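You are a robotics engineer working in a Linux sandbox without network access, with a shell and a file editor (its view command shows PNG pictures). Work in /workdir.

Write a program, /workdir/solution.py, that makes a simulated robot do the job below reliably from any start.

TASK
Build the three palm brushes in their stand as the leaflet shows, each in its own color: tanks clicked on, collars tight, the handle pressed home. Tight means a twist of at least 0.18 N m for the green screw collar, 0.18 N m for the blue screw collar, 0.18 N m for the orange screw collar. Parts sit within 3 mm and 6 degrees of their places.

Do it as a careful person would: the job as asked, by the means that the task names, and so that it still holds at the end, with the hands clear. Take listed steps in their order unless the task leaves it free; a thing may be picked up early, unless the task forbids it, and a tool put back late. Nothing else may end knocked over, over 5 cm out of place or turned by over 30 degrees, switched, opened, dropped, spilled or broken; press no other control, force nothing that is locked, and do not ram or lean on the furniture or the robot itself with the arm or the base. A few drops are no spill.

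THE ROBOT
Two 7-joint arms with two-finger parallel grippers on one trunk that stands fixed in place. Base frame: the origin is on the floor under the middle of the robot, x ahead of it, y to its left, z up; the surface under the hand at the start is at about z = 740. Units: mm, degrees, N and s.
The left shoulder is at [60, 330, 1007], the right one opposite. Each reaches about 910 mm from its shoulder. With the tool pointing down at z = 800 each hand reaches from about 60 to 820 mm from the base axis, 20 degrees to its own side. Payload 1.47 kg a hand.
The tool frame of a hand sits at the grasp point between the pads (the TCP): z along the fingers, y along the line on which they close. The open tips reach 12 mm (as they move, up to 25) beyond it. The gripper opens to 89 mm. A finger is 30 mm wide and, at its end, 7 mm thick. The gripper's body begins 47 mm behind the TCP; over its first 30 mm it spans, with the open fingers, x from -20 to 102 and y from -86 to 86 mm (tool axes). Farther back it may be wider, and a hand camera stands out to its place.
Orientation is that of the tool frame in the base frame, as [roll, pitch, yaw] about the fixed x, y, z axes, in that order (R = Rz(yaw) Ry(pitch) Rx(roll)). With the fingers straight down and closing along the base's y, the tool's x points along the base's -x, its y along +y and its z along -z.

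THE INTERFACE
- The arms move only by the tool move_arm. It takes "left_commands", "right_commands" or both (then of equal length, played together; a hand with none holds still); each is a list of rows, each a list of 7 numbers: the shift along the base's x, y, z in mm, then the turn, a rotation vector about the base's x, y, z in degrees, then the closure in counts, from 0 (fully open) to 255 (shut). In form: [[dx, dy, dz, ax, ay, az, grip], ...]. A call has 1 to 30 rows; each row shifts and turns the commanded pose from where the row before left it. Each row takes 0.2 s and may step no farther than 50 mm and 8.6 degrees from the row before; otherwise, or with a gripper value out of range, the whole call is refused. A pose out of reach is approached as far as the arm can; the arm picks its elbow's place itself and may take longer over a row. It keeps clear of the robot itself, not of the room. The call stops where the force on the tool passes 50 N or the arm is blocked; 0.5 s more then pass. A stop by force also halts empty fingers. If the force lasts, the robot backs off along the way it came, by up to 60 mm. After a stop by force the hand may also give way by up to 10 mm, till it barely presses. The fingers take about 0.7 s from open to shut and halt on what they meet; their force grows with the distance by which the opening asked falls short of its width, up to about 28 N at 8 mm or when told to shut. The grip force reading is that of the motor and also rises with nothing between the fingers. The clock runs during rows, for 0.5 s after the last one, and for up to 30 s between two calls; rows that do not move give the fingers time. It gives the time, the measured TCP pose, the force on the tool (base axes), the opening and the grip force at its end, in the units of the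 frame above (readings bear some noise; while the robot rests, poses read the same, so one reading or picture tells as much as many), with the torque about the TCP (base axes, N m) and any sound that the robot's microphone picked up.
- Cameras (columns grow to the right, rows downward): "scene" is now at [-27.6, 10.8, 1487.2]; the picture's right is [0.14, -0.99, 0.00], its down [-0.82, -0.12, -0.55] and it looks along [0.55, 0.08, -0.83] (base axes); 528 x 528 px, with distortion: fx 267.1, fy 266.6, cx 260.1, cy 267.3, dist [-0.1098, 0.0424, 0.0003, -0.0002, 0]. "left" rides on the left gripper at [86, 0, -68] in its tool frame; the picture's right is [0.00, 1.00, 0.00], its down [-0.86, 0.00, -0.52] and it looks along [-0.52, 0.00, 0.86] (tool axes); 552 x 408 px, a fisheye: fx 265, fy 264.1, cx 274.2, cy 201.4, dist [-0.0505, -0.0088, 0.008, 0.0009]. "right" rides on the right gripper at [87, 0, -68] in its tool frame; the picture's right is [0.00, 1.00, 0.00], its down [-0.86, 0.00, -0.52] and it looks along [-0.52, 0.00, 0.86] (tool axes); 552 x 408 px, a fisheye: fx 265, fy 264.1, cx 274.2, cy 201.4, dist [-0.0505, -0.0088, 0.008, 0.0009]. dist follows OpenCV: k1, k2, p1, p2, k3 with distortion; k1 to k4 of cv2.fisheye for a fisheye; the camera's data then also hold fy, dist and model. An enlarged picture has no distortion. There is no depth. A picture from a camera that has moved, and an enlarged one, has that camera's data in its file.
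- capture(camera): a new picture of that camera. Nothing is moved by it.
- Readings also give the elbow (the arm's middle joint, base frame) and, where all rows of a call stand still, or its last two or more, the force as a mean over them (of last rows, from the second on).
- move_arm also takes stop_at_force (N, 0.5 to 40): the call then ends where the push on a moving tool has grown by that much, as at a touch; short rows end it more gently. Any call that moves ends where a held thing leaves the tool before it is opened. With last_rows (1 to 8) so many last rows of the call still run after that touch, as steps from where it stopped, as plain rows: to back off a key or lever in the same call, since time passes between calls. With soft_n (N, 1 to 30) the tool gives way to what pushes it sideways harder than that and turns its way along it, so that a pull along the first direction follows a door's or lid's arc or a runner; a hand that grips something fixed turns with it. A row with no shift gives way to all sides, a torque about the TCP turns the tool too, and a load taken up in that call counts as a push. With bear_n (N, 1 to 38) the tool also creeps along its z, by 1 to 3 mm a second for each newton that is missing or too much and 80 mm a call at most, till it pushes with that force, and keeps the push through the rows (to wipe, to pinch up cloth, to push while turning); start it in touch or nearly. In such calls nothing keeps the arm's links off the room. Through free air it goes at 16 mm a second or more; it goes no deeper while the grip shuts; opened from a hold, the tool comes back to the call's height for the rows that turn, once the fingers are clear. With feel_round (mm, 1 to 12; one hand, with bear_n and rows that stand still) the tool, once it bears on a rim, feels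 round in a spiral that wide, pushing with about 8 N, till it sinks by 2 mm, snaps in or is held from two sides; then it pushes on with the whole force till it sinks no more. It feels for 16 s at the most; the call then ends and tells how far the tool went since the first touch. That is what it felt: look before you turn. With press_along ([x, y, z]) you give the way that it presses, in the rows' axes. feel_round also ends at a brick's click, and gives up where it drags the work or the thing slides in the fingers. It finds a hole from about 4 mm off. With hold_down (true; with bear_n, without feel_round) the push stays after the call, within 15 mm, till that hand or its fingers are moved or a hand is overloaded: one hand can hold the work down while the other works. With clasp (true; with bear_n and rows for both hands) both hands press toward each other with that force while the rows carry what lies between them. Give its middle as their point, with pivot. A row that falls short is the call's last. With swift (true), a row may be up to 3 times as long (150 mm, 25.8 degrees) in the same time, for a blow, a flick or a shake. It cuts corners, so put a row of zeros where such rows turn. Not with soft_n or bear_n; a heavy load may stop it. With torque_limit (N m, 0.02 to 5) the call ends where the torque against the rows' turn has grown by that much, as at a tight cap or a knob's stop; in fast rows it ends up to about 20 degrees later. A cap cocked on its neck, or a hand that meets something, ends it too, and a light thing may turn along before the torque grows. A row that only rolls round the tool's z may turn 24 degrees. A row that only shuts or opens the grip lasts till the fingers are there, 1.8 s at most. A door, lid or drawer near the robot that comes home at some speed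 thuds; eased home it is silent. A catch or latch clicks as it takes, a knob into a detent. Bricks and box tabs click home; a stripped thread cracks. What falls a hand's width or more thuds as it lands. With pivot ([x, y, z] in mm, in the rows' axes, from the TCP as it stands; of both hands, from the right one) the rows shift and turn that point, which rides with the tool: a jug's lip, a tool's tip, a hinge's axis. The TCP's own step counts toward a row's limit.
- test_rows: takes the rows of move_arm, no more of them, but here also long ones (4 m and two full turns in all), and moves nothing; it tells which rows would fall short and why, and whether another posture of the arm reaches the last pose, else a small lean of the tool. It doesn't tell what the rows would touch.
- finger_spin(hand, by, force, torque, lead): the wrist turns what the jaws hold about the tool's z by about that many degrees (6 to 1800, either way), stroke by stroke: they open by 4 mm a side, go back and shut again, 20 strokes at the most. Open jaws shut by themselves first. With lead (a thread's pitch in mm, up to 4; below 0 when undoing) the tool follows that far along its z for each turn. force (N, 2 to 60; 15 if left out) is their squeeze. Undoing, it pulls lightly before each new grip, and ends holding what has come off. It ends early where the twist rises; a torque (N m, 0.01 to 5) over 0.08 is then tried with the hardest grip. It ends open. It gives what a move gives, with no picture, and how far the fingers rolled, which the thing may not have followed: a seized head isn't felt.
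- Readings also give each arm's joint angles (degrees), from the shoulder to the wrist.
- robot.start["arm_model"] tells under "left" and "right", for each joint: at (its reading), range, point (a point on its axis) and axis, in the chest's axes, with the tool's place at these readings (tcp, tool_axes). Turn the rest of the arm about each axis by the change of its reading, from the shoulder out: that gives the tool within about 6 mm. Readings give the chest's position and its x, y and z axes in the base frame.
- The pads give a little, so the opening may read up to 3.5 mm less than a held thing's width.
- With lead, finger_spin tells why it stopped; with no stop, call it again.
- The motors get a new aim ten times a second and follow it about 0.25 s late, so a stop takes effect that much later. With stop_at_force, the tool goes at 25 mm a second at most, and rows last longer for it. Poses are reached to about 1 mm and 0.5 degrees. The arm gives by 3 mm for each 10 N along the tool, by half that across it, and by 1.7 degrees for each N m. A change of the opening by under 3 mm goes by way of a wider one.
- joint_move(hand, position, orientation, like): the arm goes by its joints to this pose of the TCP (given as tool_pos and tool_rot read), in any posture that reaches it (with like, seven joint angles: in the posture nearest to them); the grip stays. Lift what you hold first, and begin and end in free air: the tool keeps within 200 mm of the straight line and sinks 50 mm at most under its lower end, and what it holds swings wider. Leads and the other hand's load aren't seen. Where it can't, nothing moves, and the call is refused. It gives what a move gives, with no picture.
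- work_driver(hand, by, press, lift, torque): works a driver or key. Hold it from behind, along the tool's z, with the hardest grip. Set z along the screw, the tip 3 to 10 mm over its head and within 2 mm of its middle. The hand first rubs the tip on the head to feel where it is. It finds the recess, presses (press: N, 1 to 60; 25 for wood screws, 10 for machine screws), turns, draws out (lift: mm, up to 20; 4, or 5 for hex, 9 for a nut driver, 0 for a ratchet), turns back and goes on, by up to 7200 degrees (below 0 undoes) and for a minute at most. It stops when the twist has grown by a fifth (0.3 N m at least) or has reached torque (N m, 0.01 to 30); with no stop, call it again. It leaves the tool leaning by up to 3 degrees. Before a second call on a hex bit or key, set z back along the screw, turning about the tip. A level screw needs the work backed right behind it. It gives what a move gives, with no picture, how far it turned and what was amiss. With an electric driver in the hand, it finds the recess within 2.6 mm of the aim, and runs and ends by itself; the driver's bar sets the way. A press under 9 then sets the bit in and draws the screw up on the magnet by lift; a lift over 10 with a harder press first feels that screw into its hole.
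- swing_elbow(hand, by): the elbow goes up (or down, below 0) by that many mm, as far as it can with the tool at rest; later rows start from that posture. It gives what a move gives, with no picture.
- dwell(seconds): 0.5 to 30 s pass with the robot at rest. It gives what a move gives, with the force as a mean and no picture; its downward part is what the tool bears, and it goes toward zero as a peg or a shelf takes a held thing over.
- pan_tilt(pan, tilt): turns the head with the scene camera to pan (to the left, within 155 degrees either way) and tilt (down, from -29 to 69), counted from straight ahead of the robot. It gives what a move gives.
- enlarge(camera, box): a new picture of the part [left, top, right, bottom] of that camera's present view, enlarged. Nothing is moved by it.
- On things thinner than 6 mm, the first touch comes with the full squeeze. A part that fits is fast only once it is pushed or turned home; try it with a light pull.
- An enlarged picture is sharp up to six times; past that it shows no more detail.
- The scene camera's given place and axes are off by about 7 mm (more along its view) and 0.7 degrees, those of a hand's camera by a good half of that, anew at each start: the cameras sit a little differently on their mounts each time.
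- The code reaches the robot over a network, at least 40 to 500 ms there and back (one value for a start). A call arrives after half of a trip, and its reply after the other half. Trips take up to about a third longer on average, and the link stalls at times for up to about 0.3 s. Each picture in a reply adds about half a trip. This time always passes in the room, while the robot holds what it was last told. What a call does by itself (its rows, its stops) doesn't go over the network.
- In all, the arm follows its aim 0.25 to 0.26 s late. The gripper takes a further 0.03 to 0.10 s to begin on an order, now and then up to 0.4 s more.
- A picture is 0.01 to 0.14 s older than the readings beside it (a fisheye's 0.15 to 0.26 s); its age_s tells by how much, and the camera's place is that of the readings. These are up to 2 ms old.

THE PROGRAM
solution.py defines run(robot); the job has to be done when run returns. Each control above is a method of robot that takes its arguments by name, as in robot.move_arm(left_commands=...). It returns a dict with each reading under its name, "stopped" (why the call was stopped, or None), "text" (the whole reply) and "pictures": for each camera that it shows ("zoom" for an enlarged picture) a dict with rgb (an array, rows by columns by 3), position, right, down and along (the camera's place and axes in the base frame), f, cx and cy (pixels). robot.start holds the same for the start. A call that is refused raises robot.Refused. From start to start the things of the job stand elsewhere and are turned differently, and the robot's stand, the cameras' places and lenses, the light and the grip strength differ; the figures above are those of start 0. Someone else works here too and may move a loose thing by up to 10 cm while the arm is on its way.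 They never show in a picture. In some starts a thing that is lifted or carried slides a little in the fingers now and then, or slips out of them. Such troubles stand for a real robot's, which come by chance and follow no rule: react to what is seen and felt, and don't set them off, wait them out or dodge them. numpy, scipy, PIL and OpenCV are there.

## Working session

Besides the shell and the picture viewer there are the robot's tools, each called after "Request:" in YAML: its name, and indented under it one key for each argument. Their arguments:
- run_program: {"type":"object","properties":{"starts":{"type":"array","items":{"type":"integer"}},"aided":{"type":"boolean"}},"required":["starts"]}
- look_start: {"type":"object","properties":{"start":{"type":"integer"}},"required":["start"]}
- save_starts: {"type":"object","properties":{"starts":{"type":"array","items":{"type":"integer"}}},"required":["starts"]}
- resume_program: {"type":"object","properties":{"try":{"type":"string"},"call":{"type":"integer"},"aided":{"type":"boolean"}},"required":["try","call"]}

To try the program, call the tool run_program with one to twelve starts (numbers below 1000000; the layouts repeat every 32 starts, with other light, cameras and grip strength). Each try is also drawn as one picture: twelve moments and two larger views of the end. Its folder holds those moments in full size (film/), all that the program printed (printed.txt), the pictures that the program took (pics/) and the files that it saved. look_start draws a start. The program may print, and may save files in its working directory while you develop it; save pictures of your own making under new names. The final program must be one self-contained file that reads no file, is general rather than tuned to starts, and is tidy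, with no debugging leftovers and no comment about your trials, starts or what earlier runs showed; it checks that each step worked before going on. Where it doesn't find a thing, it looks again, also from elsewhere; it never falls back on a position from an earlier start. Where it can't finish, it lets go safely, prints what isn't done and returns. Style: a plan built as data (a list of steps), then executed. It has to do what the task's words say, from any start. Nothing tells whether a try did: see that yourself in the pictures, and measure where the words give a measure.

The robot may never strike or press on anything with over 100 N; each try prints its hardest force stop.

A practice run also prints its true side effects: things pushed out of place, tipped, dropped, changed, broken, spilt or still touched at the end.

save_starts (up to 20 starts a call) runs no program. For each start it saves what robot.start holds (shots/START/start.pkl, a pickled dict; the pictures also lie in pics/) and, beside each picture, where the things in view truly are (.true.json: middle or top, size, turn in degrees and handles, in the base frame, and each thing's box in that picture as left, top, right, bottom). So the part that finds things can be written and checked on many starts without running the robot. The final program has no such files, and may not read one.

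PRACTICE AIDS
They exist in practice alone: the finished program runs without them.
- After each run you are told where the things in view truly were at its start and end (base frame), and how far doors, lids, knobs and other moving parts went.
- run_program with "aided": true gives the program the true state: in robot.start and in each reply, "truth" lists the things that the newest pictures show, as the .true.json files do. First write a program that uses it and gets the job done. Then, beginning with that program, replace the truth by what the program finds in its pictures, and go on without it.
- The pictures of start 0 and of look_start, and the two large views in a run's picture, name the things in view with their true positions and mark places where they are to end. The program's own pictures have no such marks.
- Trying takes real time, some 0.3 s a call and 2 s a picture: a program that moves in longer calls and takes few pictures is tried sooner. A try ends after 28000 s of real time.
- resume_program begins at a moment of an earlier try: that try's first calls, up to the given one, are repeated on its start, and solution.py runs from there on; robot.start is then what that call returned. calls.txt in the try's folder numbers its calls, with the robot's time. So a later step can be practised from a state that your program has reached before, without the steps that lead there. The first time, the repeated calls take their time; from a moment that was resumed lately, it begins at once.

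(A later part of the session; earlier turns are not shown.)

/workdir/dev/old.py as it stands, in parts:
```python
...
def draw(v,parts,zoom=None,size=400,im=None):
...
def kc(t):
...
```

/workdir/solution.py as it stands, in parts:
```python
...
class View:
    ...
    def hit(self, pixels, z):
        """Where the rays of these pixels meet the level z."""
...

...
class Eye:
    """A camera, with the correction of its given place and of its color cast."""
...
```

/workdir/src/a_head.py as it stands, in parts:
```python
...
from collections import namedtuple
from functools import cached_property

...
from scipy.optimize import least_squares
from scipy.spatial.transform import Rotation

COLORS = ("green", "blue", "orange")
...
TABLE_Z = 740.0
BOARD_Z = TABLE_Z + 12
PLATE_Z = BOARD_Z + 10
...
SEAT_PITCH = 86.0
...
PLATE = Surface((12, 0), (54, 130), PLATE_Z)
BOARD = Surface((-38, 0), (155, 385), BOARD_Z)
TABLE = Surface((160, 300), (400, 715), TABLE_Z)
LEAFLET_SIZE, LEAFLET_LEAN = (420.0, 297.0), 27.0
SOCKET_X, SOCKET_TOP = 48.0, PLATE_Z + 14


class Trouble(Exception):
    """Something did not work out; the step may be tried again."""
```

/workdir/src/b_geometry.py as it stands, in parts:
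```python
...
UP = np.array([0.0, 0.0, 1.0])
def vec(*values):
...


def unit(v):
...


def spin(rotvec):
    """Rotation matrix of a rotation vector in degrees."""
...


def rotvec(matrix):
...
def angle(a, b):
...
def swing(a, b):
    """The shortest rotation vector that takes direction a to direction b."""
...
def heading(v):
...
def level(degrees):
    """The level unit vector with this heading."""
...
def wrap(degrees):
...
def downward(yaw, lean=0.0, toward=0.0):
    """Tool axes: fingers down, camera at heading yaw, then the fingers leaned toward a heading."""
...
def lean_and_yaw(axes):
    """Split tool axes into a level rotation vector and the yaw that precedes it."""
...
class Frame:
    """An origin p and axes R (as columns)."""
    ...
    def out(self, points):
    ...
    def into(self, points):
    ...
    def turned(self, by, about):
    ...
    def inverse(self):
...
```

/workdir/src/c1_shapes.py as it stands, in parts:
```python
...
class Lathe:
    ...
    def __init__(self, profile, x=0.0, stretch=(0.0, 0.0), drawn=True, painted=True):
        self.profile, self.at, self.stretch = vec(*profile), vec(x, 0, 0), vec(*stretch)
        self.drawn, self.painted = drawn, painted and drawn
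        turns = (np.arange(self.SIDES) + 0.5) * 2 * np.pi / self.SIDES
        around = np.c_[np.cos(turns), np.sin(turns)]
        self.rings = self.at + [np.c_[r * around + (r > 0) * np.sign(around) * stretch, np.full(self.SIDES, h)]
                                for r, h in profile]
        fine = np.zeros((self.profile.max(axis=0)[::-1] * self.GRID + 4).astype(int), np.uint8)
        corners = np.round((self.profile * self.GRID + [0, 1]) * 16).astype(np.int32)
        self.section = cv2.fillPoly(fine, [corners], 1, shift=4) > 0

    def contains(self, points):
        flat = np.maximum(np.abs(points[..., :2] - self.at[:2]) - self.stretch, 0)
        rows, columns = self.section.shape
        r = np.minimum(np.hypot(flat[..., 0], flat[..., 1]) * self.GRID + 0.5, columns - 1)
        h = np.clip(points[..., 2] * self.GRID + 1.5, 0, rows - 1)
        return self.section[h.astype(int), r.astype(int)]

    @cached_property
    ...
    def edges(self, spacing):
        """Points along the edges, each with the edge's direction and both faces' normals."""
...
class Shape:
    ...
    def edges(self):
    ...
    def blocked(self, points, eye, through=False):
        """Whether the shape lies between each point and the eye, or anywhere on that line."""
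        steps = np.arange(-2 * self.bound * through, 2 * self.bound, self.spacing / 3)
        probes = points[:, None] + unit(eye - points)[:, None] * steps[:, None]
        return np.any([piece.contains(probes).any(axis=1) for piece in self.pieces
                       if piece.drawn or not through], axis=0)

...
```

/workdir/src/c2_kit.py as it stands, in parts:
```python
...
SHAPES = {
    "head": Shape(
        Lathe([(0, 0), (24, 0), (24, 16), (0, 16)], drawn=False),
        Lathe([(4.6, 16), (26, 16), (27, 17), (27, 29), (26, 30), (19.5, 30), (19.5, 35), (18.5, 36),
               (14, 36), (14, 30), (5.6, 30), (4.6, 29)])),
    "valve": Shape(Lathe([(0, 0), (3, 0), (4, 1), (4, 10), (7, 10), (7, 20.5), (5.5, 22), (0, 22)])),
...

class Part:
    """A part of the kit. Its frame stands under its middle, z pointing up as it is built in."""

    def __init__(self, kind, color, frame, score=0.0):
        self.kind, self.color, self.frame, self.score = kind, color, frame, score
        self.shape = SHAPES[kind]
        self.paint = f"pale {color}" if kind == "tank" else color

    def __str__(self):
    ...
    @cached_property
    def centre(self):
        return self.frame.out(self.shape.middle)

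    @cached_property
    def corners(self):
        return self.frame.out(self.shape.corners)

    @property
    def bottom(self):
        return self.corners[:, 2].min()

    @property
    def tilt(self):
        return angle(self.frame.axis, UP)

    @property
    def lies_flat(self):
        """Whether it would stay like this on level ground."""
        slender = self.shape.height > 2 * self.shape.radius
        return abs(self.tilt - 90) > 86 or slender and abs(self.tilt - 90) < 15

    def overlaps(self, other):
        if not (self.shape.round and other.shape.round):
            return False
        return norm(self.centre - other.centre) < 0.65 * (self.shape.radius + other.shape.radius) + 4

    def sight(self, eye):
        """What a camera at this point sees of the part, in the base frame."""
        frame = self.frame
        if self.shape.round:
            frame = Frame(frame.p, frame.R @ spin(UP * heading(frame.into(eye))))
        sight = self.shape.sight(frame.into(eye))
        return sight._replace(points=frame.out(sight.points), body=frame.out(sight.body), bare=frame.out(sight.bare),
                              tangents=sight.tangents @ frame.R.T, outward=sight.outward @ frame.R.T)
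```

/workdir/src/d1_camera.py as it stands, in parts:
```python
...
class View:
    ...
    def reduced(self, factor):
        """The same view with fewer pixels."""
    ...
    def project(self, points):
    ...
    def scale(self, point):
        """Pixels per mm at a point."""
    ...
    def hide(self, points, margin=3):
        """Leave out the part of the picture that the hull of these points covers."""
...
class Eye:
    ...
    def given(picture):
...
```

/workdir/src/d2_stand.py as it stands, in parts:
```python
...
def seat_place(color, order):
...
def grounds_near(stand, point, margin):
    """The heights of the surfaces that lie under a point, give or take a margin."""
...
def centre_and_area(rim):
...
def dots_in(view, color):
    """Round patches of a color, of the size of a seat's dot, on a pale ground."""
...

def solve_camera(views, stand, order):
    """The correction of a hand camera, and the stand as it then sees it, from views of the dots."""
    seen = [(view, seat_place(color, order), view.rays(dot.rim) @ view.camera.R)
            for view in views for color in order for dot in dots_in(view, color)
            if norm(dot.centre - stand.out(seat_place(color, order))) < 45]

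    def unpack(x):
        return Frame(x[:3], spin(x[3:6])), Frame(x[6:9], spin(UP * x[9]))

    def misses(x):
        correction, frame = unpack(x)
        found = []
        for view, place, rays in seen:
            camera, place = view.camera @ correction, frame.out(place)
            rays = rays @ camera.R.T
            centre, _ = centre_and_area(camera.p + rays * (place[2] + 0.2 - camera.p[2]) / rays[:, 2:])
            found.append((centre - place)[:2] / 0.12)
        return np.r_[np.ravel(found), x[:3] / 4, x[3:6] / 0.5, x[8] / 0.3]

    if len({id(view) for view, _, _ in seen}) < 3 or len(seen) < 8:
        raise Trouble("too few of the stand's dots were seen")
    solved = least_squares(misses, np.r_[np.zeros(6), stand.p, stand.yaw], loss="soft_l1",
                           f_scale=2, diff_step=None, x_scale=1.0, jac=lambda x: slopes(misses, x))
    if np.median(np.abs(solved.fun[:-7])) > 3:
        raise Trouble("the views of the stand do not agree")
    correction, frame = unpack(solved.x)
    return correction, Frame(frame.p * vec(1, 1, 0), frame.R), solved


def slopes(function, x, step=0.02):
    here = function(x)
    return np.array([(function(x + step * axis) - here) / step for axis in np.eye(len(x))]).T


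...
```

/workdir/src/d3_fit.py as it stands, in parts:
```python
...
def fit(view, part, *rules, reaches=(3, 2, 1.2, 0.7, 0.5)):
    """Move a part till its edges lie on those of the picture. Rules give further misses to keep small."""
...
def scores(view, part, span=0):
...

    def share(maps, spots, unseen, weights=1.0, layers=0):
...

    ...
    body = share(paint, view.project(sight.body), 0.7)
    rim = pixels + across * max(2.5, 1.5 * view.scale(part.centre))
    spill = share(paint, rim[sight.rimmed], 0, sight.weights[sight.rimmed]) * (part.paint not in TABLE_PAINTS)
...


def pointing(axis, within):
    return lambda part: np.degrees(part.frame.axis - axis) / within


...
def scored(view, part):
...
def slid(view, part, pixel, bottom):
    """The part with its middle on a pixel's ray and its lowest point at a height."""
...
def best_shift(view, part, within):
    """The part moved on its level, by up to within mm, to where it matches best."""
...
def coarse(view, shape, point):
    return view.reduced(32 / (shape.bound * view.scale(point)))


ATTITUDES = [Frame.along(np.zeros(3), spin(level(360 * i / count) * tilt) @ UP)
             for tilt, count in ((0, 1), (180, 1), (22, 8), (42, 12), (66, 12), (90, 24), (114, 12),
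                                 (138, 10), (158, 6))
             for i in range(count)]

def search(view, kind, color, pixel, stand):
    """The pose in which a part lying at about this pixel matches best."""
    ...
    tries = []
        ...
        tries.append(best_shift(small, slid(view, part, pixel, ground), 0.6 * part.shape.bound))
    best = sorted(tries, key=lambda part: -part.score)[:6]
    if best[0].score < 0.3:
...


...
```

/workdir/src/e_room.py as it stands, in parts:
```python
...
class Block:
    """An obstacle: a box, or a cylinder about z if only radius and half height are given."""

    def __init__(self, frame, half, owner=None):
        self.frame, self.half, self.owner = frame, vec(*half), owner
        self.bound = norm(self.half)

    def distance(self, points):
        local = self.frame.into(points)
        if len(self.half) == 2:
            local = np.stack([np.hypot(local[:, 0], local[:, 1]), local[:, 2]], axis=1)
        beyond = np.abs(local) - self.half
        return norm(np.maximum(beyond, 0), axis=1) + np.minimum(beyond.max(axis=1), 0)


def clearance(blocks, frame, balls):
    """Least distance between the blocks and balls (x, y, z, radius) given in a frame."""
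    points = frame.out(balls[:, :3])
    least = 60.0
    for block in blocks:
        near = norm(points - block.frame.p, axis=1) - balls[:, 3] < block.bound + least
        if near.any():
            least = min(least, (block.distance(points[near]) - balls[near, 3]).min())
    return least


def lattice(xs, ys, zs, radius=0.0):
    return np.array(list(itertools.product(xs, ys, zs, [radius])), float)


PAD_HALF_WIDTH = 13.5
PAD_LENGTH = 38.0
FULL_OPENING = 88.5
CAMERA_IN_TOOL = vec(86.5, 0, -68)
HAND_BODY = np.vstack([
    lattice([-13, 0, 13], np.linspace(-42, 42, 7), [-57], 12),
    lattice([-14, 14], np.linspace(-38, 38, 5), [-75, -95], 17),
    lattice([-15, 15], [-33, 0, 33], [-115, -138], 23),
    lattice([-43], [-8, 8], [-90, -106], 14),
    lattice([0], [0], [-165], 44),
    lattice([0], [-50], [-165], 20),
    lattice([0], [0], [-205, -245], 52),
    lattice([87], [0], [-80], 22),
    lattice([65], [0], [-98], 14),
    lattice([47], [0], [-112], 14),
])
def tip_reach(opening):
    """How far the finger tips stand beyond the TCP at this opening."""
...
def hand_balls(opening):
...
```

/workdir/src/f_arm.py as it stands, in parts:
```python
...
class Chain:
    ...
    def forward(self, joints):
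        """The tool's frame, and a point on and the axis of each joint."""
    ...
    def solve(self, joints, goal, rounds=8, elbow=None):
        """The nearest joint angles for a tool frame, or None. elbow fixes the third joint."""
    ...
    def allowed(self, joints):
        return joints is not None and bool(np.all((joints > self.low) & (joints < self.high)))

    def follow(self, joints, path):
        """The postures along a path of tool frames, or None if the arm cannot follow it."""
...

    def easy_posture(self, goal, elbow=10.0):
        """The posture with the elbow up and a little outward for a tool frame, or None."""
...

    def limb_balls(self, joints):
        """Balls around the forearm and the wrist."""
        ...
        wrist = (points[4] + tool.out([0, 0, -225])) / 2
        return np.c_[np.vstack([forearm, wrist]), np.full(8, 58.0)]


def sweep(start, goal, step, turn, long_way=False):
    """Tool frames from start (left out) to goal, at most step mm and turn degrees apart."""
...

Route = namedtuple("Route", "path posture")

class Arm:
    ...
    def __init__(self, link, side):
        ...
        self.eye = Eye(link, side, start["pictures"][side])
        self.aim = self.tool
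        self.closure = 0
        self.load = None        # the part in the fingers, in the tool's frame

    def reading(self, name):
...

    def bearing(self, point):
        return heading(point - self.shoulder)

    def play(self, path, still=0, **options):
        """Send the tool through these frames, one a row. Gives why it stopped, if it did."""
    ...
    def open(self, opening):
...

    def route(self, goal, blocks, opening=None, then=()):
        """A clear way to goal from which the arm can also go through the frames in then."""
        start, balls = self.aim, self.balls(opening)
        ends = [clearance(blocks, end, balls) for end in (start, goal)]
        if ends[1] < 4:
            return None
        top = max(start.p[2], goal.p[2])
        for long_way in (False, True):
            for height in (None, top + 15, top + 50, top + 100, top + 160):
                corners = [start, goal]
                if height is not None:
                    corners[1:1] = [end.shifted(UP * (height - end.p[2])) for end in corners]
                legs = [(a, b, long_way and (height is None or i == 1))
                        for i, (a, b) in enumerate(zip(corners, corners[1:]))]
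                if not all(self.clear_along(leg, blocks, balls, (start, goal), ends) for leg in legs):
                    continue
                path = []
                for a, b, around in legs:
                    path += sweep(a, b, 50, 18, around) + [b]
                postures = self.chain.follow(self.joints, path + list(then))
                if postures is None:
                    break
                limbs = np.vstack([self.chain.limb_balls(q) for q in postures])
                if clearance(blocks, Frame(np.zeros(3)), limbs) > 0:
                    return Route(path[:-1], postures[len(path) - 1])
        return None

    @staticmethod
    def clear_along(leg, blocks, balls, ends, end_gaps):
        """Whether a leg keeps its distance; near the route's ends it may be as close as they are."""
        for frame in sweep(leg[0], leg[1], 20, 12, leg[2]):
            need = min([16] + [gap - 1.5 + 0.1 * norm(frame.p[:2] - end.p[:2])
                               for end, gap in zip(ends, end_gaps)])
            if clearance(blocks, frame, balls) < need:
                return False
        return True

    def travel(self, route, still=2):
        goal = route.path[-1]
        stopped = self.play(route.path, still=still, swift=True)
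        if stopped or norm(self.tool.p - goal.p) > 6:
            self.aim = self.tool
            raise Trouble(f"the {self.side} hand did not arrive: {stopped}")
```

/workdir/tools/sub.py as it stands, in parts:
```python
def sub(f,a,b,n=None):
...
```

View /workdir/tmp/m.png

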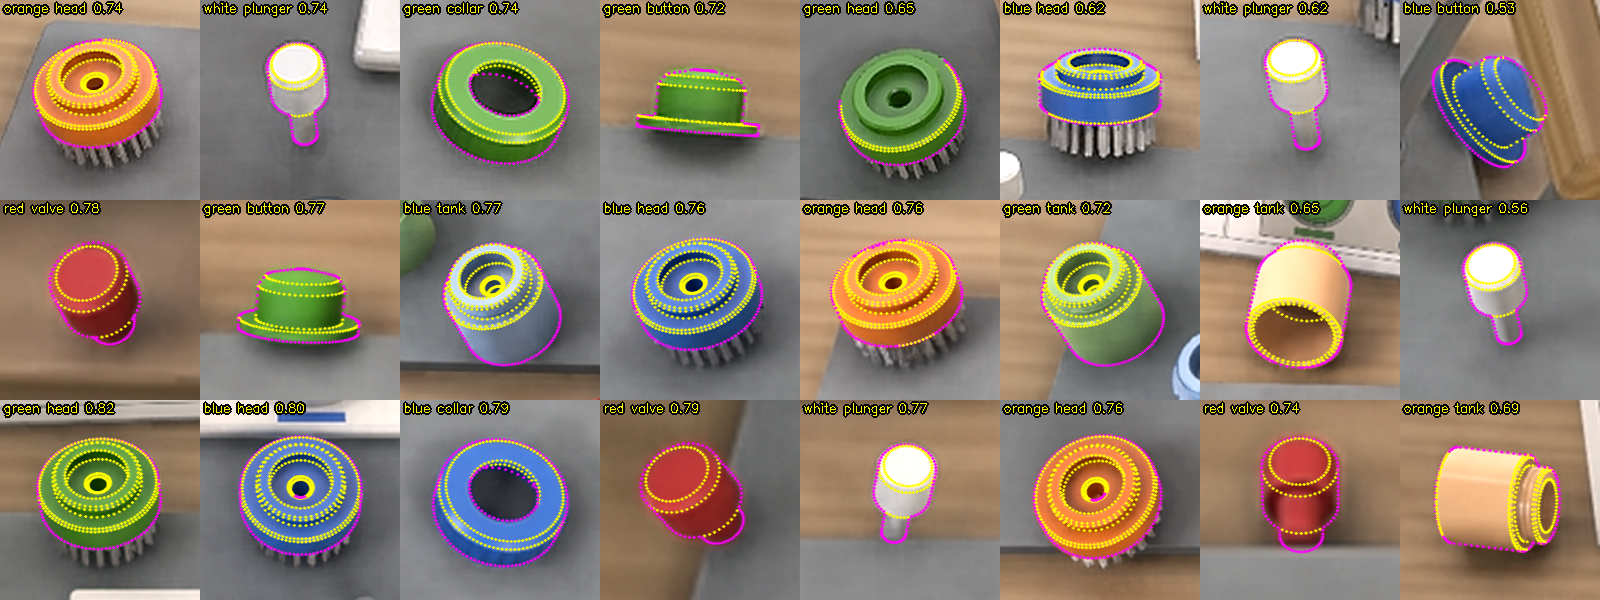

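```bash
cd /workdir && python3 - <<'E'
exec(open('tools/sub.py').read())
f='src/c1_shapes.py'
sub(f,'''        self.section = cv2.fillPoly(fine, [corners], 1, shift=4) > 0

    def contains(self, points):''','''        self.section = cv2.fillPoly(fine, [corners], 1, shift=4) > 0
        self.filled = np.maximum.accumulate(self.section[:, ::-1], axis=1)[:, ::-1]

    def contains(self, points, filled=False):''')
sub(f,"        return self.section[h.astype(int), r.astype(int)]\n",'''        return (self.filled if filled else self.section)[h.astype(int), r.astype(int)]

    def blocks(self, frame, margin):
        """Obstacles that enclose the piece: one for its widest stretch and one for the rest."""
        r, h = self.profile.T
        wide = r > r.max() - 2.8
        for radius, heights in ((r.max(), h[wide]), (r[~wide].max(), h)):
            half = [*self.stretch + radius] if self.stretch.any() else [radius]
            middle = self.at + UP * (heights.min() + heights.max()) / 2
            yield Block(frame @ Frame(middle), vec(*half, np.ptp(heights) / 2) + margin)
''')
sub(f,"piece.contains(probes).any","piece.contains(probes, through).any")
f='src/c2_kit.py'
between(f,'class Part:',None,'''Band = namedtuple("Band", "low high width")
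# bands: where the pads may grip. seat: height of its bottom when it is put in. mouth: that height
# when it is about to enter. free: from how far up it then stands free. drop: how far it may
# slide in by itself. push: how far past its seat the hand aims, to press it there.
Fitting = namedtuple("Fitting", "bands seat mouth free drop push")
FITTINGS = {
    "head": Fitting([Band(17, 29, 54)], PLATE_Z, PLATE_Z + 10, 12, 0, 1.2),
    "valve": Fitting([Band(10, 20.5, 14)], PLATE_Z + 20, PLATE_Z + 30, 16, 3.5, 0),
    "tank": Fitting([Band(1, 37, 47)], PLATE_Z + 30, PLATE_Z + 36, 4, 0, 4),
    "plunger": Fitting([Band(24, 38.5, 18)], PLATE_Z + 44, PLATE_Z + 68, 34, 6, 0),
    "button": Fitting([Band(3, 13, 26), Band(0, 3, 36)], PLATE_Z + 78, PLATE_Z + 84, 0, 0, 0.8),
    "collar": Fitting([Band(0, 13.5, 50.6)], PLATE_Z + 80, PLATE_Z + 85, 1, 0, 1.2),
    "handle": Fitting([Band(112, 128, 16)], PLATE_Z, SOCKET_TOP, 100, 0, 4),
}


class Part:
    """A part of the kit. Its frame stands under its middle, z pointing up as it is built in."""

    def __init__(self, kind, color, frame, score=0.0, shows_from=None):
        self.kind, self.color, self.frame, self.score = kind, color, frame, score
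        self.shows_from = shows_from    # set where it is among other parts: the height from which it shows
        self.shape, self.fitting = SHAPES[kind], FITTINGS[kind]
        self.paint = f"pale {color}" if kind == "tank" else color

    def __str__(self):
        return f"{self.color} {self.kind}"

    def at(self, frame):
        return Part(self.kind, self.color, frame, self.score, self.shows_from)

    def shifted(self, by):
        return self.at(self.frame.shifted(by))

    def showing_from(self, height):
        return Part(self.kind, self.color, self.frame, self.score, height)

    def facing(self, y):
        """The same part, its frame turned about its axis so that y points about this way."""
        if not self.shape.round:
            y = self.frame.R[:, 1] * np.sign(self.frame.R[:, 1] @ y)
        x = unit(np.cross(y, self.frame.axis))
        return self.at(Frame(self.frame.p, np.array([x, np.cross(self.frame.axis, x), self.frame.axis]).T))

    @cached_property
    def centre(self):
        return self.frame.out(self.shape.middle)

    @cached_property
    def corners(self):
        return self.frame.out(self.shape.corners)

    @property
    def bottom(self):
        return self.corners[:, 2].min()

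    @property
    def tilt(self):
        return angle(self.frame.axis, UP)

    @property
    def lies_flat(self):
        """Whether it would stay like this on level ground."""
        slender = self.shape.height > 2 * self.shape.radius
        return abs(self.tilt - 90) > 86 or slender and abs(self.tilt - 90) < 15

    def overlaps(self, other):
        if not (self.shape.round and other.shape.round):
            return False
        return norm(self.centre - other.centre) < 0.65 * (self.shape.radius + other.shape.radius) + 4

    def hulls(self):
        return [self.frame.out(piece.rings.reshape(-1, 3)) for piece in self.shape.pieces]

    def blocks(self, margin=0.0):
        return [block for piece in self.shape.pieces for block in piece.blocks(self.frame, margin)]

    def balls(self):
        points = np.vstack([self.corners[::5], self.frame.out(self.shape.surface[::5, :3])])
        return np.c_[points, np.ones(len(points))]

    def sight(self, eye):
        """What a camera at this point sees of the part, in the base frame."""
        frame = self.frame
        if self.shape.round:
            frame = Frame(frame.p, frame.R @ spin(UP * heading(frame.into(eye))))
        sight = self.shape.sight(frame.into(eye))
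        if self.shows_from is not None:
            sight = sight._replace(weights=sight.weights * (sight.points[:, 2] >= self.shows_from),
                                   body=sight.body[sight.body[:, 2] >= self.shows_from])
        return sight._replace(points=frame.out(sight.points), tangents=sight.tangents @ frame.R.T,
                              outward=sight.outward @ frame.R.T, body=frame.out(sight.body),
                              bare=frame.out(sight.bare))
''')
sub(f,"}\n\n\nBand","}\n\nBand")
f='src/d3_fit.py'
between(f,"    rim = pixels + across * max","def pointing",'''    score = (edges.mean(axis=0) + edges.min(axis=0)) / 2 * (0.2 + 0.8 * np.minimum(body / 0.75, 1))
    if part.shows_from is None and part.paint not in TABLE_PAINTS:  # its paint must end where it ends
        rim = pixels + across * max(2.5, 1.5 * view.scale(part.centre))
        bare = len(sight.bare) / (len(sight.bare) + len(sight.body))
        score *= 1 - 0.6 * share(paint, rim[sight.rimmed], 0, sight.weights[sight.rimmed])
        score *= 1 - bare * share(paint, view.project(sight.bare), 0)
    return score


''')
between(f,'def search(','    best = sorted','''def search(view, kind, color, pixel, stand, raised=0.0):
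    """The pose in which a part at about this pixel matches best. It may be raised to a given height."""
    point = view.hit(pixel, max(BOARD_Z, raised) + SHAPES[kind].height / 2)
    small = coarse(view, SHAPES[kind], point)
    tries = []
    for frame in ATTITUDES:
        part = Part(kind, color, frame)
        ground = min(grounds_near(stand, point, 0 if part.lies_flat else part.shape.bound))
        tries.append(best_shift(small, slid(view, part, pixel, max(ground, raised)), 0.6 * part.shape.bound))
''')
s=open(f).read()+'''

def track(view, part, within, *rules):
    """Fit a part that is known to lie about so, up to within mm off."""
    small = coarse(view, part.shape, part.centre)
    part = fit(small, best_shift(small, part, within), *rules, reaches=(3, 1.5))
    return scored(view, fit(view, part, *rules, reaches=(1.5, 0.8, 0.5)))


def in_fingers(view, tool, part):
    """Fit a held part, which may have slid or turned between the pads."""
    x, y, z = tool.R.T
    part = part.showing_from(0)

    def between(there):
        flat = 0 if there.shape.round else there.frame.R[:, 0] @ y
        return (there.centre - tool.p) @ y / 0.7, np.degrees(there.frame.axis @ y) / 0.7, np.degrees(flat) / 0.5

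    def unmoved(there):
        return (there.centre - part.centre) @ z / 0.3, *np.degrees(there.frame.axis - part.frame.axis) / 0.7

    small = coarse(view, part.shape, part.centre)
    starts = [scored(small, part.at(part.frame.turned(y * turn, tool.p + 15 * z).shifted(x * across + z * along)))
              for turn in range(-20, 21, 10) for across in range(-9, 10, 3) for along in range(-6, 13, 3)]
    starts = [part] + sorted(starts, key=lambda start: -start.score)[:4]
    free = max((scored(view, fit(view, fit(small, start, between), between, reaches=(1.2, 0.7, 0.5)))
                for start in starts), key=lambda there: there.score)
    if norm(free.centre - part.centre) < 2 and angle(free.frame.axis, part.frame.axis) < 3:
        free = scored(view, fit(view, free, between, unmoved, reaches=(0.7, 0.5)))
    return free.showing_from(None)
'''
s=s.replace("view.reduced(32 / (shape.bound * view.scale(point)))","view.reduced(max(32 / shape.bound, 0.9) / view.scale(point))")
open(f,'w').write(s)

f='src/e_room.py'
sub(f,'''    def __init__(self, frame, half, owner=None):
        self.frame, self.half, self.owner = frame, vec(*half), owner
        self.bound = norm(self.half)
''','''    def __init__(self, frame, half):
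        self.frame, self.half = frame, vec(*half)
        self.bound = norm(self.half)
''')
between(f,'    def distance','def lattice','''    def distance(self, points):
        local = self.frame.into(points)
        if len(self.half) == 2:
            local = np.stack([np.hypot(local[..., 0], local[..., 1]), local[..., 2]], axis=-1)
        outside = np.abs(local) - self.half
        return norm(np.maximum(outside, 0), axis=-1) + np.minimum(outside.max(axis=-1), 0)


class Cluster:
    """An obstacle made of balls (x, y, z, radius) given in a frame."""

    def __init__(self, frame, balls):
        self.points, self.radii = frame.out(balls[:, :3]), balls[:, 3]
        self.frame = Frame(self.points.mean(axis=0))
        self.bound = (norm(self.points - self.frame.p, axis=1) + self.radii).max()

    def distance(self, points):
        return (norm(points[..., None, :] - self.points, axis=-1) - self.radii).min(axis=-1)


def nearby(blocks, point, within):
    return [block for block in blocks if block.distance(point) < within]


def clearance(blocks, frame, balls, enough=30.0):
    """Least distance between the blocks and balls given in a frame."""
    points = frame.out(balls[:, :3])
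    middles = np.array([block.frame.p for block in blocks]).reshape(-1, 3)
    gaps = cdist(middles, points) - balls[:, 3] - np.reshape([block.bound for block in blocks], (-1, 1))
    least = enough
    for i in np.flatnonzero(gaps.min(axis=1) < enough):
        near = gaps[i] < least
        if near.any():
            least = min(least, (blocks[i].distance(points[near]) - balls[near, 3]).min())
    return least


''')
sub(f,"PAD_HALF_WIDTH = 13.5","PAD_HALF_WIDTH = 15.0")
sub(f,"CAMERA_IN_TOOL = vec(86.5, 0, -68)\n","")
sub(f,"lattice([87], [0], [-80], 22)","lattice([87], [0], [-80], 25)")
sub(f,"[-90, -106], 14)","[-90, -106], 17)")
sub('src/a_head.py',"from scipy.spatial.transform","from scipy.spatial.distance import cdist\nfrom scipy.spatial.transform")
sub('src/a_head.py',"import cached_property","import cached_property, lru_cache")
sub('src/a_head.py','''PLATE_Z + 14
''','''PLATE_Z + 14
HANDLE_HOME = (-38.0, -344.0, BOARD_Z)
# Rings, sockets and holders: x, y, radius and top.
POSTS = ([(0, y * SEAT_PITCH, 31, PLATE_Z + 10) for y in (-1, 0, 1)]
         + [(SOCKET_X, y, 10, SOCKET_TOP) for y in (-43, 43)]
         + [(-138, y, 10, BOARD_Z + (13 if y > 0 else 24)) for y in range(-120, 121, 48)]
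         + [(HANDLE_HOME[0] + x, HANDLE_HOME[1], 9, BOARD_Z + 16) for x in (-43, 43)])
''')

f='src/d2_stand.py'
between(f,'def solve_camera','def slopes','''def solve_camera(views, stand, order, camera_doubt, stand_doubt):
    """A camera's correction, and the stand as the camera then sees it, from views of the dots."""
    seen = [(view, seat_place(color, order), view.rays(dot.rim) @ view.camera.R)
            for view in views for color in order for dot in dots_in(view, color)
            if norm(dot.centre - stand.out(seat_place(color, order))) < 45]

    def unpack(x):
        return Frame(x[:3], spin(x[3:6])), stand @ Frame(x[6:9], spin(UP * x[9]))

    def misses(x):
        correction, frame = unpack(x)
        found = []
        for view, place, rays in seen:
            camera, place = view.camera @ correction, frame.out(place)
            rays = rays @ camera.R.T
            centre, _ = centre_and_area(camera.p + rays * (place[2] + 0.2 - camera.p[2]) / rays[:, 2:])
            found.append((centre - place)[:2] / 0.12)
        doubts = [camera_doubt] * 3 + [camera_doubt / 9] * 3 + [stand_doubt, stand_doubt, 0.3, stand_doubt]
        return np.r_[x / doubts, np.ravel(found)]

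    if len(seen) < 2 * len(views):
        raise Trouble("too few of the stand's dots were seen")
    solved = least_squares(misses, np.zeros(10), lambda x: slopes(misses, x), loss="soft_l1", f_scale=2)
    if np.median(np.abs(solved.fun[10:])) > 3:
        raise Trouble("the views of the stand do not agree")
    correction, frame = unpack(solved.x)
    return correction, Frame(frame.p * vec(1, 1, 0), frame.R)


''')

f='src/f_arm.py'
between(f,'    def easy_posture','    def limb_balls','''    def postures(self, goal):
        """Postures with the elbow up for a tool frame."""
        bearing = heading(goal.p - 270 * goal.axis - self.points[0]) * self.axes[0][2]
        if norm(goal.p - 270 * goal.axis - self.points[0]) > 730:
            return
        for elbow, wrist in itertools.product((5, -25, 35), ((0, 60), (0, -50))):
            joints = vec(bearing - elbow, 25, elbow, 110, *wrist, 0)
            tool, _, axes = self.forward(joints)
            turn = goal.R @ (spin(swing(tool.axis, goal.axis)) @ tool.R).T
            joints[6] = rotvec(turn) @ goal.axis * np.sign(axes[6] @ tool.axis)
            joints = self.solve(joints, goal, rounds=25, elbow=elbow)
            if joints is not None and self.allowed(wrap(joints)):
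                yield wrap(joints)

''')
sub(f,"return joints is not None and bool(np.all","return bool(np.all")
sub(f,'Route = namedtuple("Route", "path posture")','''# Rows to a first place, a move by the joints from there if needed, and rows to the goal.
Route = namedtuple("Route", "first posture last")''')
sub(f,'''        self.aim = self.tool
        self.closure = 0''','''        self.mount = self.tool.inverse() @ Eye.given(self.eye.lens)
        self.aim = self.tool
        self.closure = 0''')
sub(f,'''    def bearing(self, point):
        return heading(point - self.shoulder)
''','''    @property
    def twist(self):
        return self.reading("ft_torque")[2]

    def bearing(self, point):
        return heading(point - self.shoulder)

    def winding(self, tool):
        """About how far the wrist is rolled from its middle in this tool frame."""
        return wrap(lean_and_yaw(tool.R)[1] - self.bearing(tool.p - 270 * tool.axis))

    def effort(self, tool):
        """How little a tool frame suits the arm, coming from where it is."""
        winding = self.winding(tool)
        return (0.3 * angle(tool.axis, -UP) + 0.03 * abs(winding - self.winding(self.aim))
                + 0.03 * abs(winding) + 0.02 * norm(tool.p - self.shoulder))

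    def reaches(self, first, *then):
        return any(self.chain.follow(joints, then) is not None for joints in self.chain.postures(first))

    def look(self, point, radius, fingers_hide=True):
        tool = self.tool
        view = self.eye.look(tool @ self.mount, point, radius)
        view.hide(tool.out(lattice([-24, 24], [-54, 54], [-45, -60])[:, :3]))
        if fingers_hide:
            y, tip = self.opening / 2, tip_reach(self.opening)
            finger = np.vstack([lattice([-14, 14], [y, y + 12], [tip]), lattice([-14, 14], [y, y + 25], [-45])])
            for side in (1, -1):
                view.hide(tool.out(finger[:, :3] * [1, side, 1]))
        return view
''')
sub(f,'''    def route(self, goal, blocks, opening=None, then=()):''','''    def blocks(self):
        """The arm as an obstacle to the other one."""
        return [Cluster(self.tool, self.balls()), Cluster(BASE, self.chain.limb_balls(self.joints))]

    def route(self, goal, blocks, opening=None, then=()):''')
between(f,"        start, balls = self.aim, self.balls(opening)",None,'''        start, balls = self.aim, self.balls(opening)
        gaps = [clearance(blocks, end, balls) for end in (start, goal)]

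        def clear(a, b, long_way=False):
            """Whether a leg keeps its distance; near the ends it may come as close as they are."""
            for frame in sweep(a, b, 20, 12, long_way):
                need = min([16] + [gap - 1.5 + 0.1 * norm(frame.p[:2] - end.p[:2])
                                   for end, gap in zip((start, goal), gaps)])
                if clearance(blocks, frame, balls, need + 1) < need:
                    return False
            return True

        def end_posture(joints, path):
            postures = self.chain.follow(joints, path)
            if postures and clearance(blocks, BASE, np.vstack([*map(self.chain.limb_balls, postures)]), 1) > 0:
                return postures[-1]
            return None

        def lifted(frame, height):
            return frame.shifted(UP * max(height - frame.p[2], 0))

        if gaps[1] < 3:
            return None
        top, awkward = max(start.p[2], goal.p[2]), None
        long_way = abs(self.winding(goal) - self.winding(start)
                       + wrap(self.bearing(goal.p) - self.bearing(start.p))) > 180
        for height in (0, top, top + 25, top + 60, top + 110, top + 170):
            a, b = lifted(start, height), lifted(goal, height)
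            if clear(a, b, long_way) and clear(start, a) and clear(b, goal):
                path = rows_through(start, a, b, goal, long_way=long_way)
                posture = end_posture(self.joints, path + list(then))
                if posture is not None and abs(posture[2]) < 55:
                    return Route([], None, path)
                if posture is not None:
                    awkward = Route([], None, path)
                    break
        for height, inward in itertools.product(TABLE_Z + vec(190, 260, 340), (0, 0.25, 0.5)):
            a, b = (lifted(end, height) for end in (start, goal))
            c, d = (end.shifted((self.shoulder + vec(380, 0, 0) - end.p) * [inward, inward, 0]) for end in (a, b))
            first, last = rows_through(start, a, c), [d] + rows_through(d, b, goal)
            joints = end_posture(self.joints, first)
            if joints is None or not (clear(start, a) and clear(a, c) and clear(d, b) and clear(b, goal)):
                continue
            for posture in self.chain.postures(d):
                if end_posture(posture, last + list(then)) is not None and all(
                        clearance(blocks, self.chain.forward(between)[0], balls) > 25
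                        and clearance(blocks, BASE, self.chain.limb_balls(between)) > 10
                        for between in np.linspace(joints, posture, 16)):
                    return Route(first, posture, last)
        return awkward

    def travel(self, route, still=2):
        stopped = self.play(route.first, swift=True)
        if route.posture is not None and not stopped:
            turn = Rotation.from_matrix(route.last[0].R).as_euler("xyz", degrees=True)
            stopped = self.link("joint_move", hand=self.side, position=route.last[0].p.tolist(),
                                orientation=turn.tolist(), like=route.posture.tolist())["stopped"]
            self.aim = self.tool
        stopped = stopped or self.play(route.last, still=still, swift=True)
        if stopped or norm(self.tool.p - route.last[-1].p) > 6:
            raise Trouble(f"the {self.side} hand did not arrive: {stopped or 'it fell short'}")
''')
sub(f,'''# Rows to a first place''','''def rows_through(*corners, long_way=False):
    """Tool frames for a brisk move through these corners, with a pause in each."""
    path = []
    for a, b in zip(corners, corners[1:]):
        turns = norm(rotvec(b.R @ a.R.T)) > 0.01
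        if turns or norm(b.p - a.p) > 0.01:
            path += sweep(a, b, 50, 18, long_way and turns) + [b]
    return path[:-1] or [corners[-1]]


# Rows to a first place''')
sub(f,"np.full(8, 58.0)","np.full(8, 54.0)")
s=open('src/b_geometry.py').read()+'\n\nBASE = Frame(np.zeros(3))\n'; open('src/b_geometry.py','w').write(s)
E
cat > src/g_bench.py <<'E'
# ------------------------------------------------------------------ what stands where

STACK = ("head", "valve", "tank", "plunger", "button", "collar")
OWN_COLORS = {"valve": "red", "plunger": "white", "handle": "wood"}


class Bench:
    """The stand, the leaflet and the parts, as they were last seen."""

    def __init__(self, stand, order, leaflet):
        self.stand, self.order, self.leaflet = stand, order, leaflet
        self.loose = []
        self.built = {}     # by kind and by the brush that it belongs to

    def unbuilt(self):
        places = [*itertools.product(STACK, COLORS), ("handle", None)]
        return [(kind, OWN_COLORS.get(kind, brush)) for kind, brush in places if (kind, brush) not in self.built]

    def stack(self, brush):
        return [self.built[kind, brush] for kind in STACK if (kind, brush) in self.built]

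    def seat(self, kind, brush):
        """The part as it will sit when it has been put in."""
        if kind == "handle":
            place = self.stand.out([SOCKET_X, 0, 0])
        else:
            wide = [part for part in self.stack(brush)[:STACK.index(kind)] if part.shape.radius > 20]
            place = wide[-1].centre if wide else self.stand.out(seat_place(brush, self.order))
        return Part(kind, OWN_COLORS.get(kind, brush), Frame([*place[:2], FITTINGS[kind].seat], self.stand.R))

    def grounds(self):
        return [Block(self.stand @ Frame([*surface.centre, surface.top - 20]), (*surface.half, 20))
                for surface in (TABLE, BOARD, PLATE)]

    def things(self, without=None):
        """All that stands on the ground, as obstacles."""
        width, height = LEAFLET_SIZE
        blocks = [Block(self.leaflet @ Frame([15, 0, height / 2]), (21, width / 2 + 8, height / 2 + 10))]
        blocks += [Block(self.stand @ Frame([x, y, top - 15]), (radius, 15)) for x, y, radius, top in POSTS]
        blocks += [block for part in self.loose if part is not without for block in part.blocks(3)]
        return blocks + [block for part in self.built.values() for block in part.blocks()]

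    def blocks(self, without=None):
        return self.grounds() + self.things(without)

    def hide_in(self, view, parts):
        width, height = LEAFLET_SIZE
        face = self.leaflet.out(lattice([0], np.linspace(-0.5, 0.5, 22) * width, np.linspace(0, height, 16))[:, :3])
        face = face[view.camera.into(face)[:, 2] > 30]
        for hull in [face] * (len(face) > 0) + [hull for part in parts for hull in part.hulls()]:
            if view.camera.into(hull)[:, 2].min() > 20:
                view.hide(hull, 2)

    def free_spots(self, near, count=10):
        """Level places with room round them, the best first."""
        grid = self.stand.out(lattice(np.arange(-165, 100, 20), np.arange(-300, 520, 20), [BOARD_Z + 8])[:, :3])
        room = np.min([block.distance(grid) for block in self.things()], axis=0)
        spots = []
        for i in np.argsort(0.12 * norm(grid - near, axis=1) - np.minimum(room, 100)):
            grounds = grounds_near(self.stand, grid[i], 42)
            if (room[i] > 42 and grounds in ([BOARD_Z], [TABLE_Z]) and len(spots) < count
                    and all(norm(grid[i] - spot) > 50 for spot in spots)):
                spots.append(vec(*grid[i, :2], grounds[0]))
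        return spots
E
cat > src/h_plan.py <<'E'
# ------------------------------------------------------------------ choosing grasps and placings

# What a grasp can be good for, with the cost of the detour that this means.
PURPOSES = {"seat": 0, "upright": 100, "lying": 200}
SKEWS = (0, 15, -15, 30, -30, 35, -45, 45, -55, 60, -60, 75, -75, 90, -90, 120, -120, 125, -145, 150, -150)
STANDOFF, LIFT, LEAST_GAP, MOST_LEAN = 65.0, 28.0, 1.2, 66.0

Grasp = namedtuple("Grasp", "cost arm tool width opening")
Placing = namedtuple("Placing", "purpose goal hover route")


def standoff(tool):
    return tool.shifted(-STANDOFF * tool.axis)


def skewed(skew):
    """Tool axes in a part's frame: the fingers close across its axis and lean against it by skew."""
    return spin([0, skew, 0]) @ downward(0)


@lru_cache(None)
def holds(kind, band, skew, purpose):
    """Where the TCP may lie in a part's frame for a grasp, and what each falls short by; the best first."""
    shape, fitting, axes, tip = SHAPES[kind], FITTINGS[kind], skewed(skew), tip_reach(band.width)
    middle = UP * (band.low + band.high) / 2
    places = middle - lattice(np.arange(-16, 17, 2), [0], tip - np.arange(-8, 21, 0.75))[:, :3] @ axes.T

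    def on_pad(points, side, end):
        x, _, z = np.moveaxis((points - places[:, None]) @ axes, 2, 0)
        return (np.abs(x) < PAD_HALF_WIDTH + side) & (z < tip + end) & (z > tip - PAD_LENGTH + 6), x, tip - z

    touch, across, depth = on_pad(UP * np.arange(band.low + 0.25, band.high, 0.5)[:, None], -3, -0.8)
    length = touch.sum(axis=1) / 2
    across, depth = (np.sum(values * touch, axis=1) / np.maximum(2 * length, 1) for values in (across, depth))
    lack = 40 / (np.minimum(length, 16) + 1) + 0.3 * np.abs(across) + 0.1 * np.abs(depth - 10)
    wider = shape.edges[np.abs(shape.edges[:, 1]) > band.width / 2 + 0.5, :3]
    good = (length >= 2.5) & ~on_pad(wider, 1, 0.9)[0].any(axis=1)
    x, _, z = np.moveaxis(places[:, None] + vec([-PAD_HALF_WIDTH, 0, tip], [PAD_HALF_WIDTH, 0, tip]) @ axes.T, 2, 0)
    above = {"seat": z - fitting.free + fitting.drop, "upright": z, "lying": x * np.sign(skew) + shape.radius}
    good &= above[purpose].min(axis=1) > LEAST_GAP + 0.6
    order = np.argsort(lack[good])
    return places[good][order], lack[good][order]


def end_frames(purpose, shape, seat):
    """The ways a part may be turned when it is put down for a purpose."""
    tips = [spin([0, 90, 0]), spin([0, -90, 0])] if purpose == "lying" else [np.eye(3)]
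    return [spin(UP * yaw) @ seat.frame.R @ tip for yaw in range(0, 360, 15 if shape.round else 180) for tip in tips]


def room_for(blocks, tool, width, opening):
    """How much room the hand has to come, to close and to lift; or to set down, to open and to leave."""
    shut, wide = hand_balls(width), hand_balls(opening)
    return min([clearance(blocks, tool.shifted(-back * tool.axis), wide, 14) for back in (0, 15, 38, STANDOFF)]
               + [clearance(blocks, tool.shifted(UP * up), shut, 14) for up in (0, LIFT / 2, LIFT)])


class Planner:
    """Finds how a part can get to its seat, if need be by way of a stop on the board."""

    def __init__(self, bench, arms, seat):
        self.bench, self.arms, self.seat = bench, arms, seat
        self.can_seat = lru_cache(None)(self.can_seat)

    def others(self, arm):
        return [block for other in self.arms if other is not arm for block in other.blocks()]

    def can_seat(self, arm, band, skew):
        places, _ = holds(self.seat.kind, band, skew, "seat")
        grip, blocks = Frame(places[0], skewed(skew)), self.bench.blocks()
        release = self.seat.frame.p + UP * self.seat.fitting.drop
        tools = [Frame(release, axes) @ grip for axes in end_frames("seat", self.seat.shape, self.seat)]
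        return any(room_for(blocks, tool, band.width, band.width + 10) > 0
                   and arm.reaches(tool.shifted(UP * 60), tool, standoff(tool))
                   for tool in sorted(tools, key=arm.effort))

    def options(self, part, purposes):
        """Hand, axes and purpose of every grasp to be thought of, each with the least that it costs."""
        part = part.facing(np.cross(UP, part.frame.axis) if 1 < part.tilt < 179 else level(90))
        for turn, skew in itertools.product(range(0, 360, 15 if part.shape.round else 180), SKEWS):
            frame = part.frame @ Frame(np.zeros(3), spin(UP * turn))
            tool = Frame(part.centre, frame.R @ skewed(skew))
            if angle(tool.axis, -UP) > MOST_LEAN:
                continue
            for arm in self.arms:
                effort = arm.effort(tool) + 0.02 * norm(arm.aim.p - tool.p)
                for purpose, band in itertools.product(purposes, part.fitting.bands):
                    last_lean = skew - np.sign(skew) * 90 if purpose == "lying" else skew
                    if -62 < last_lean < 37 and (skew or purpose != "lying"):
                        yield PURPOSES[purpose] + 0.6 * abs(last_lean) + effort, arm, frame, skew, band, purpose

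    def grasps(self, part, purposes=tuple(PURPOSES)):
        """The grasps that are possible, the best first."""
        things = nearby(self.bench.things(part), part.centre, 350)
        blocks = self.bench.grounds() + things
        close = nearby(blocks, part.centre, part.shape.bound + 45)
        waiting = []
        for cost, arm, frame, skew, band, purpose in sorted(self.options(part, purposes), key=lambda way: way[0]):
            while waiting and waiting[0].cost <= cost + 3:
                yield waiting.pop(0)
            places, lacks = holds(part.kind, band, skew, purpose)
            if len(places) == 0 or purpose == "seat" and not self.can_seat(arm, band, skew):
                continue
            axes, places = frame.R @ skewed(skew), frame.out(places)
            for opening in band.width + vec(20, 9):
                tips = np.vstack([lattice(np.linspace(-1, 1, 5) * PAD_HALF_WIDTH, vec(w, w + 14, -w, -w - 14) / 2,
                                          [tip_reach(w)]) for w in (band.width, opening)])[:, :3] @ axes.T
                gaps = np.min([block.distance(places[:, None] + tips).min(axis=1) for block in close]
                              + [np.full(len(places), 3.0)], axis=0)
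                best = np.argmin(lacks - gaps + 1000 * (gaps < LEAST_GAP))
                tool = Frame(places[best], axes)
                if (gaps[best] >= LEAST_GAP and room_for(blocks, tool, band.width, opening) >= LEAST_GAP - 0.1
                        and arm.reaches(standoff(tool), tool, tool.shifted(UP * LIFT))):
                    gaze = np.linspace([*standoff(tool).out(arm.mount.p), 0], [*part.centre, 12], 12)[:-2]
                    cost += (lacks[best] + 1.2 * (14 - room_for(things, tool, band.width, opening))
                             + 0.5 * (band.width + 20 - opening) + 25 * (clearance(things, BASE, gaze) < 0))
                    waiting.append(Grasp(cost, arm, tool, band.width, opening))
                    waiting.sort(key=lambda grasp: grasp.cost)
                    break
        yield from waiting

    def placings(self, arm, purposes=tuple(PURPOSES)):
        """Where and how the part in this hand can be put, the best first."""
        load, blocks, width = arm.load, self.bench.blocks(), arm.opening
        for purpose in purposes:
            spots = [self.seat.frame.p] if purpose == "seat" else self.bench.free_spots(self.seat.centre)
            goals = [load.at(Frame(spot, axes)) for spot in spots for axes in end_frames(purpose, load.shape, self.seat)]
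            if purpose == "seat":
                goals = [goal.shifted(UP * load.fitting.drop) for goal in goals]
                rise = load.fitting.mouth - load.fitting.seat + LIFT
            else:
                goals = [goal.shifted(goal.frame.p - [*goal.centre[:2], goal.bottom]) for goal in goals]
                rise = LIFT
            ways = [(6 * len(spots) * i // len(goals) // 6 * 6, goal, goal.frame @ load.frame.inverse())
                    for i, goal in enumerate(goals)]
            for _, goal, tool in sorted(ways, key=lambda way: way[0] + arm.effort(way[2])):
                hover = tool.shifted(UP * rise)
                if (angle(tool.axis, -UP) > MOST_LEAN or room_for(blocks, tool, width, width + 10) < 0
                        or clearance(blocks, tool, HAND_BODY) < 4 or not arm.reaches(hover, tool, standoff(tool))):
                    continue
                if purpose == "lying" and not any(self.grasps(goal, ("seat", "upright"))):
                    continue
                route = arm.route(hover, blocks + self.others(arm), then=(tool, standoff(tool)))
                if route:
                    yield Placing(purpose, goal, hover, route)
E
```

```text
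(no output)
```

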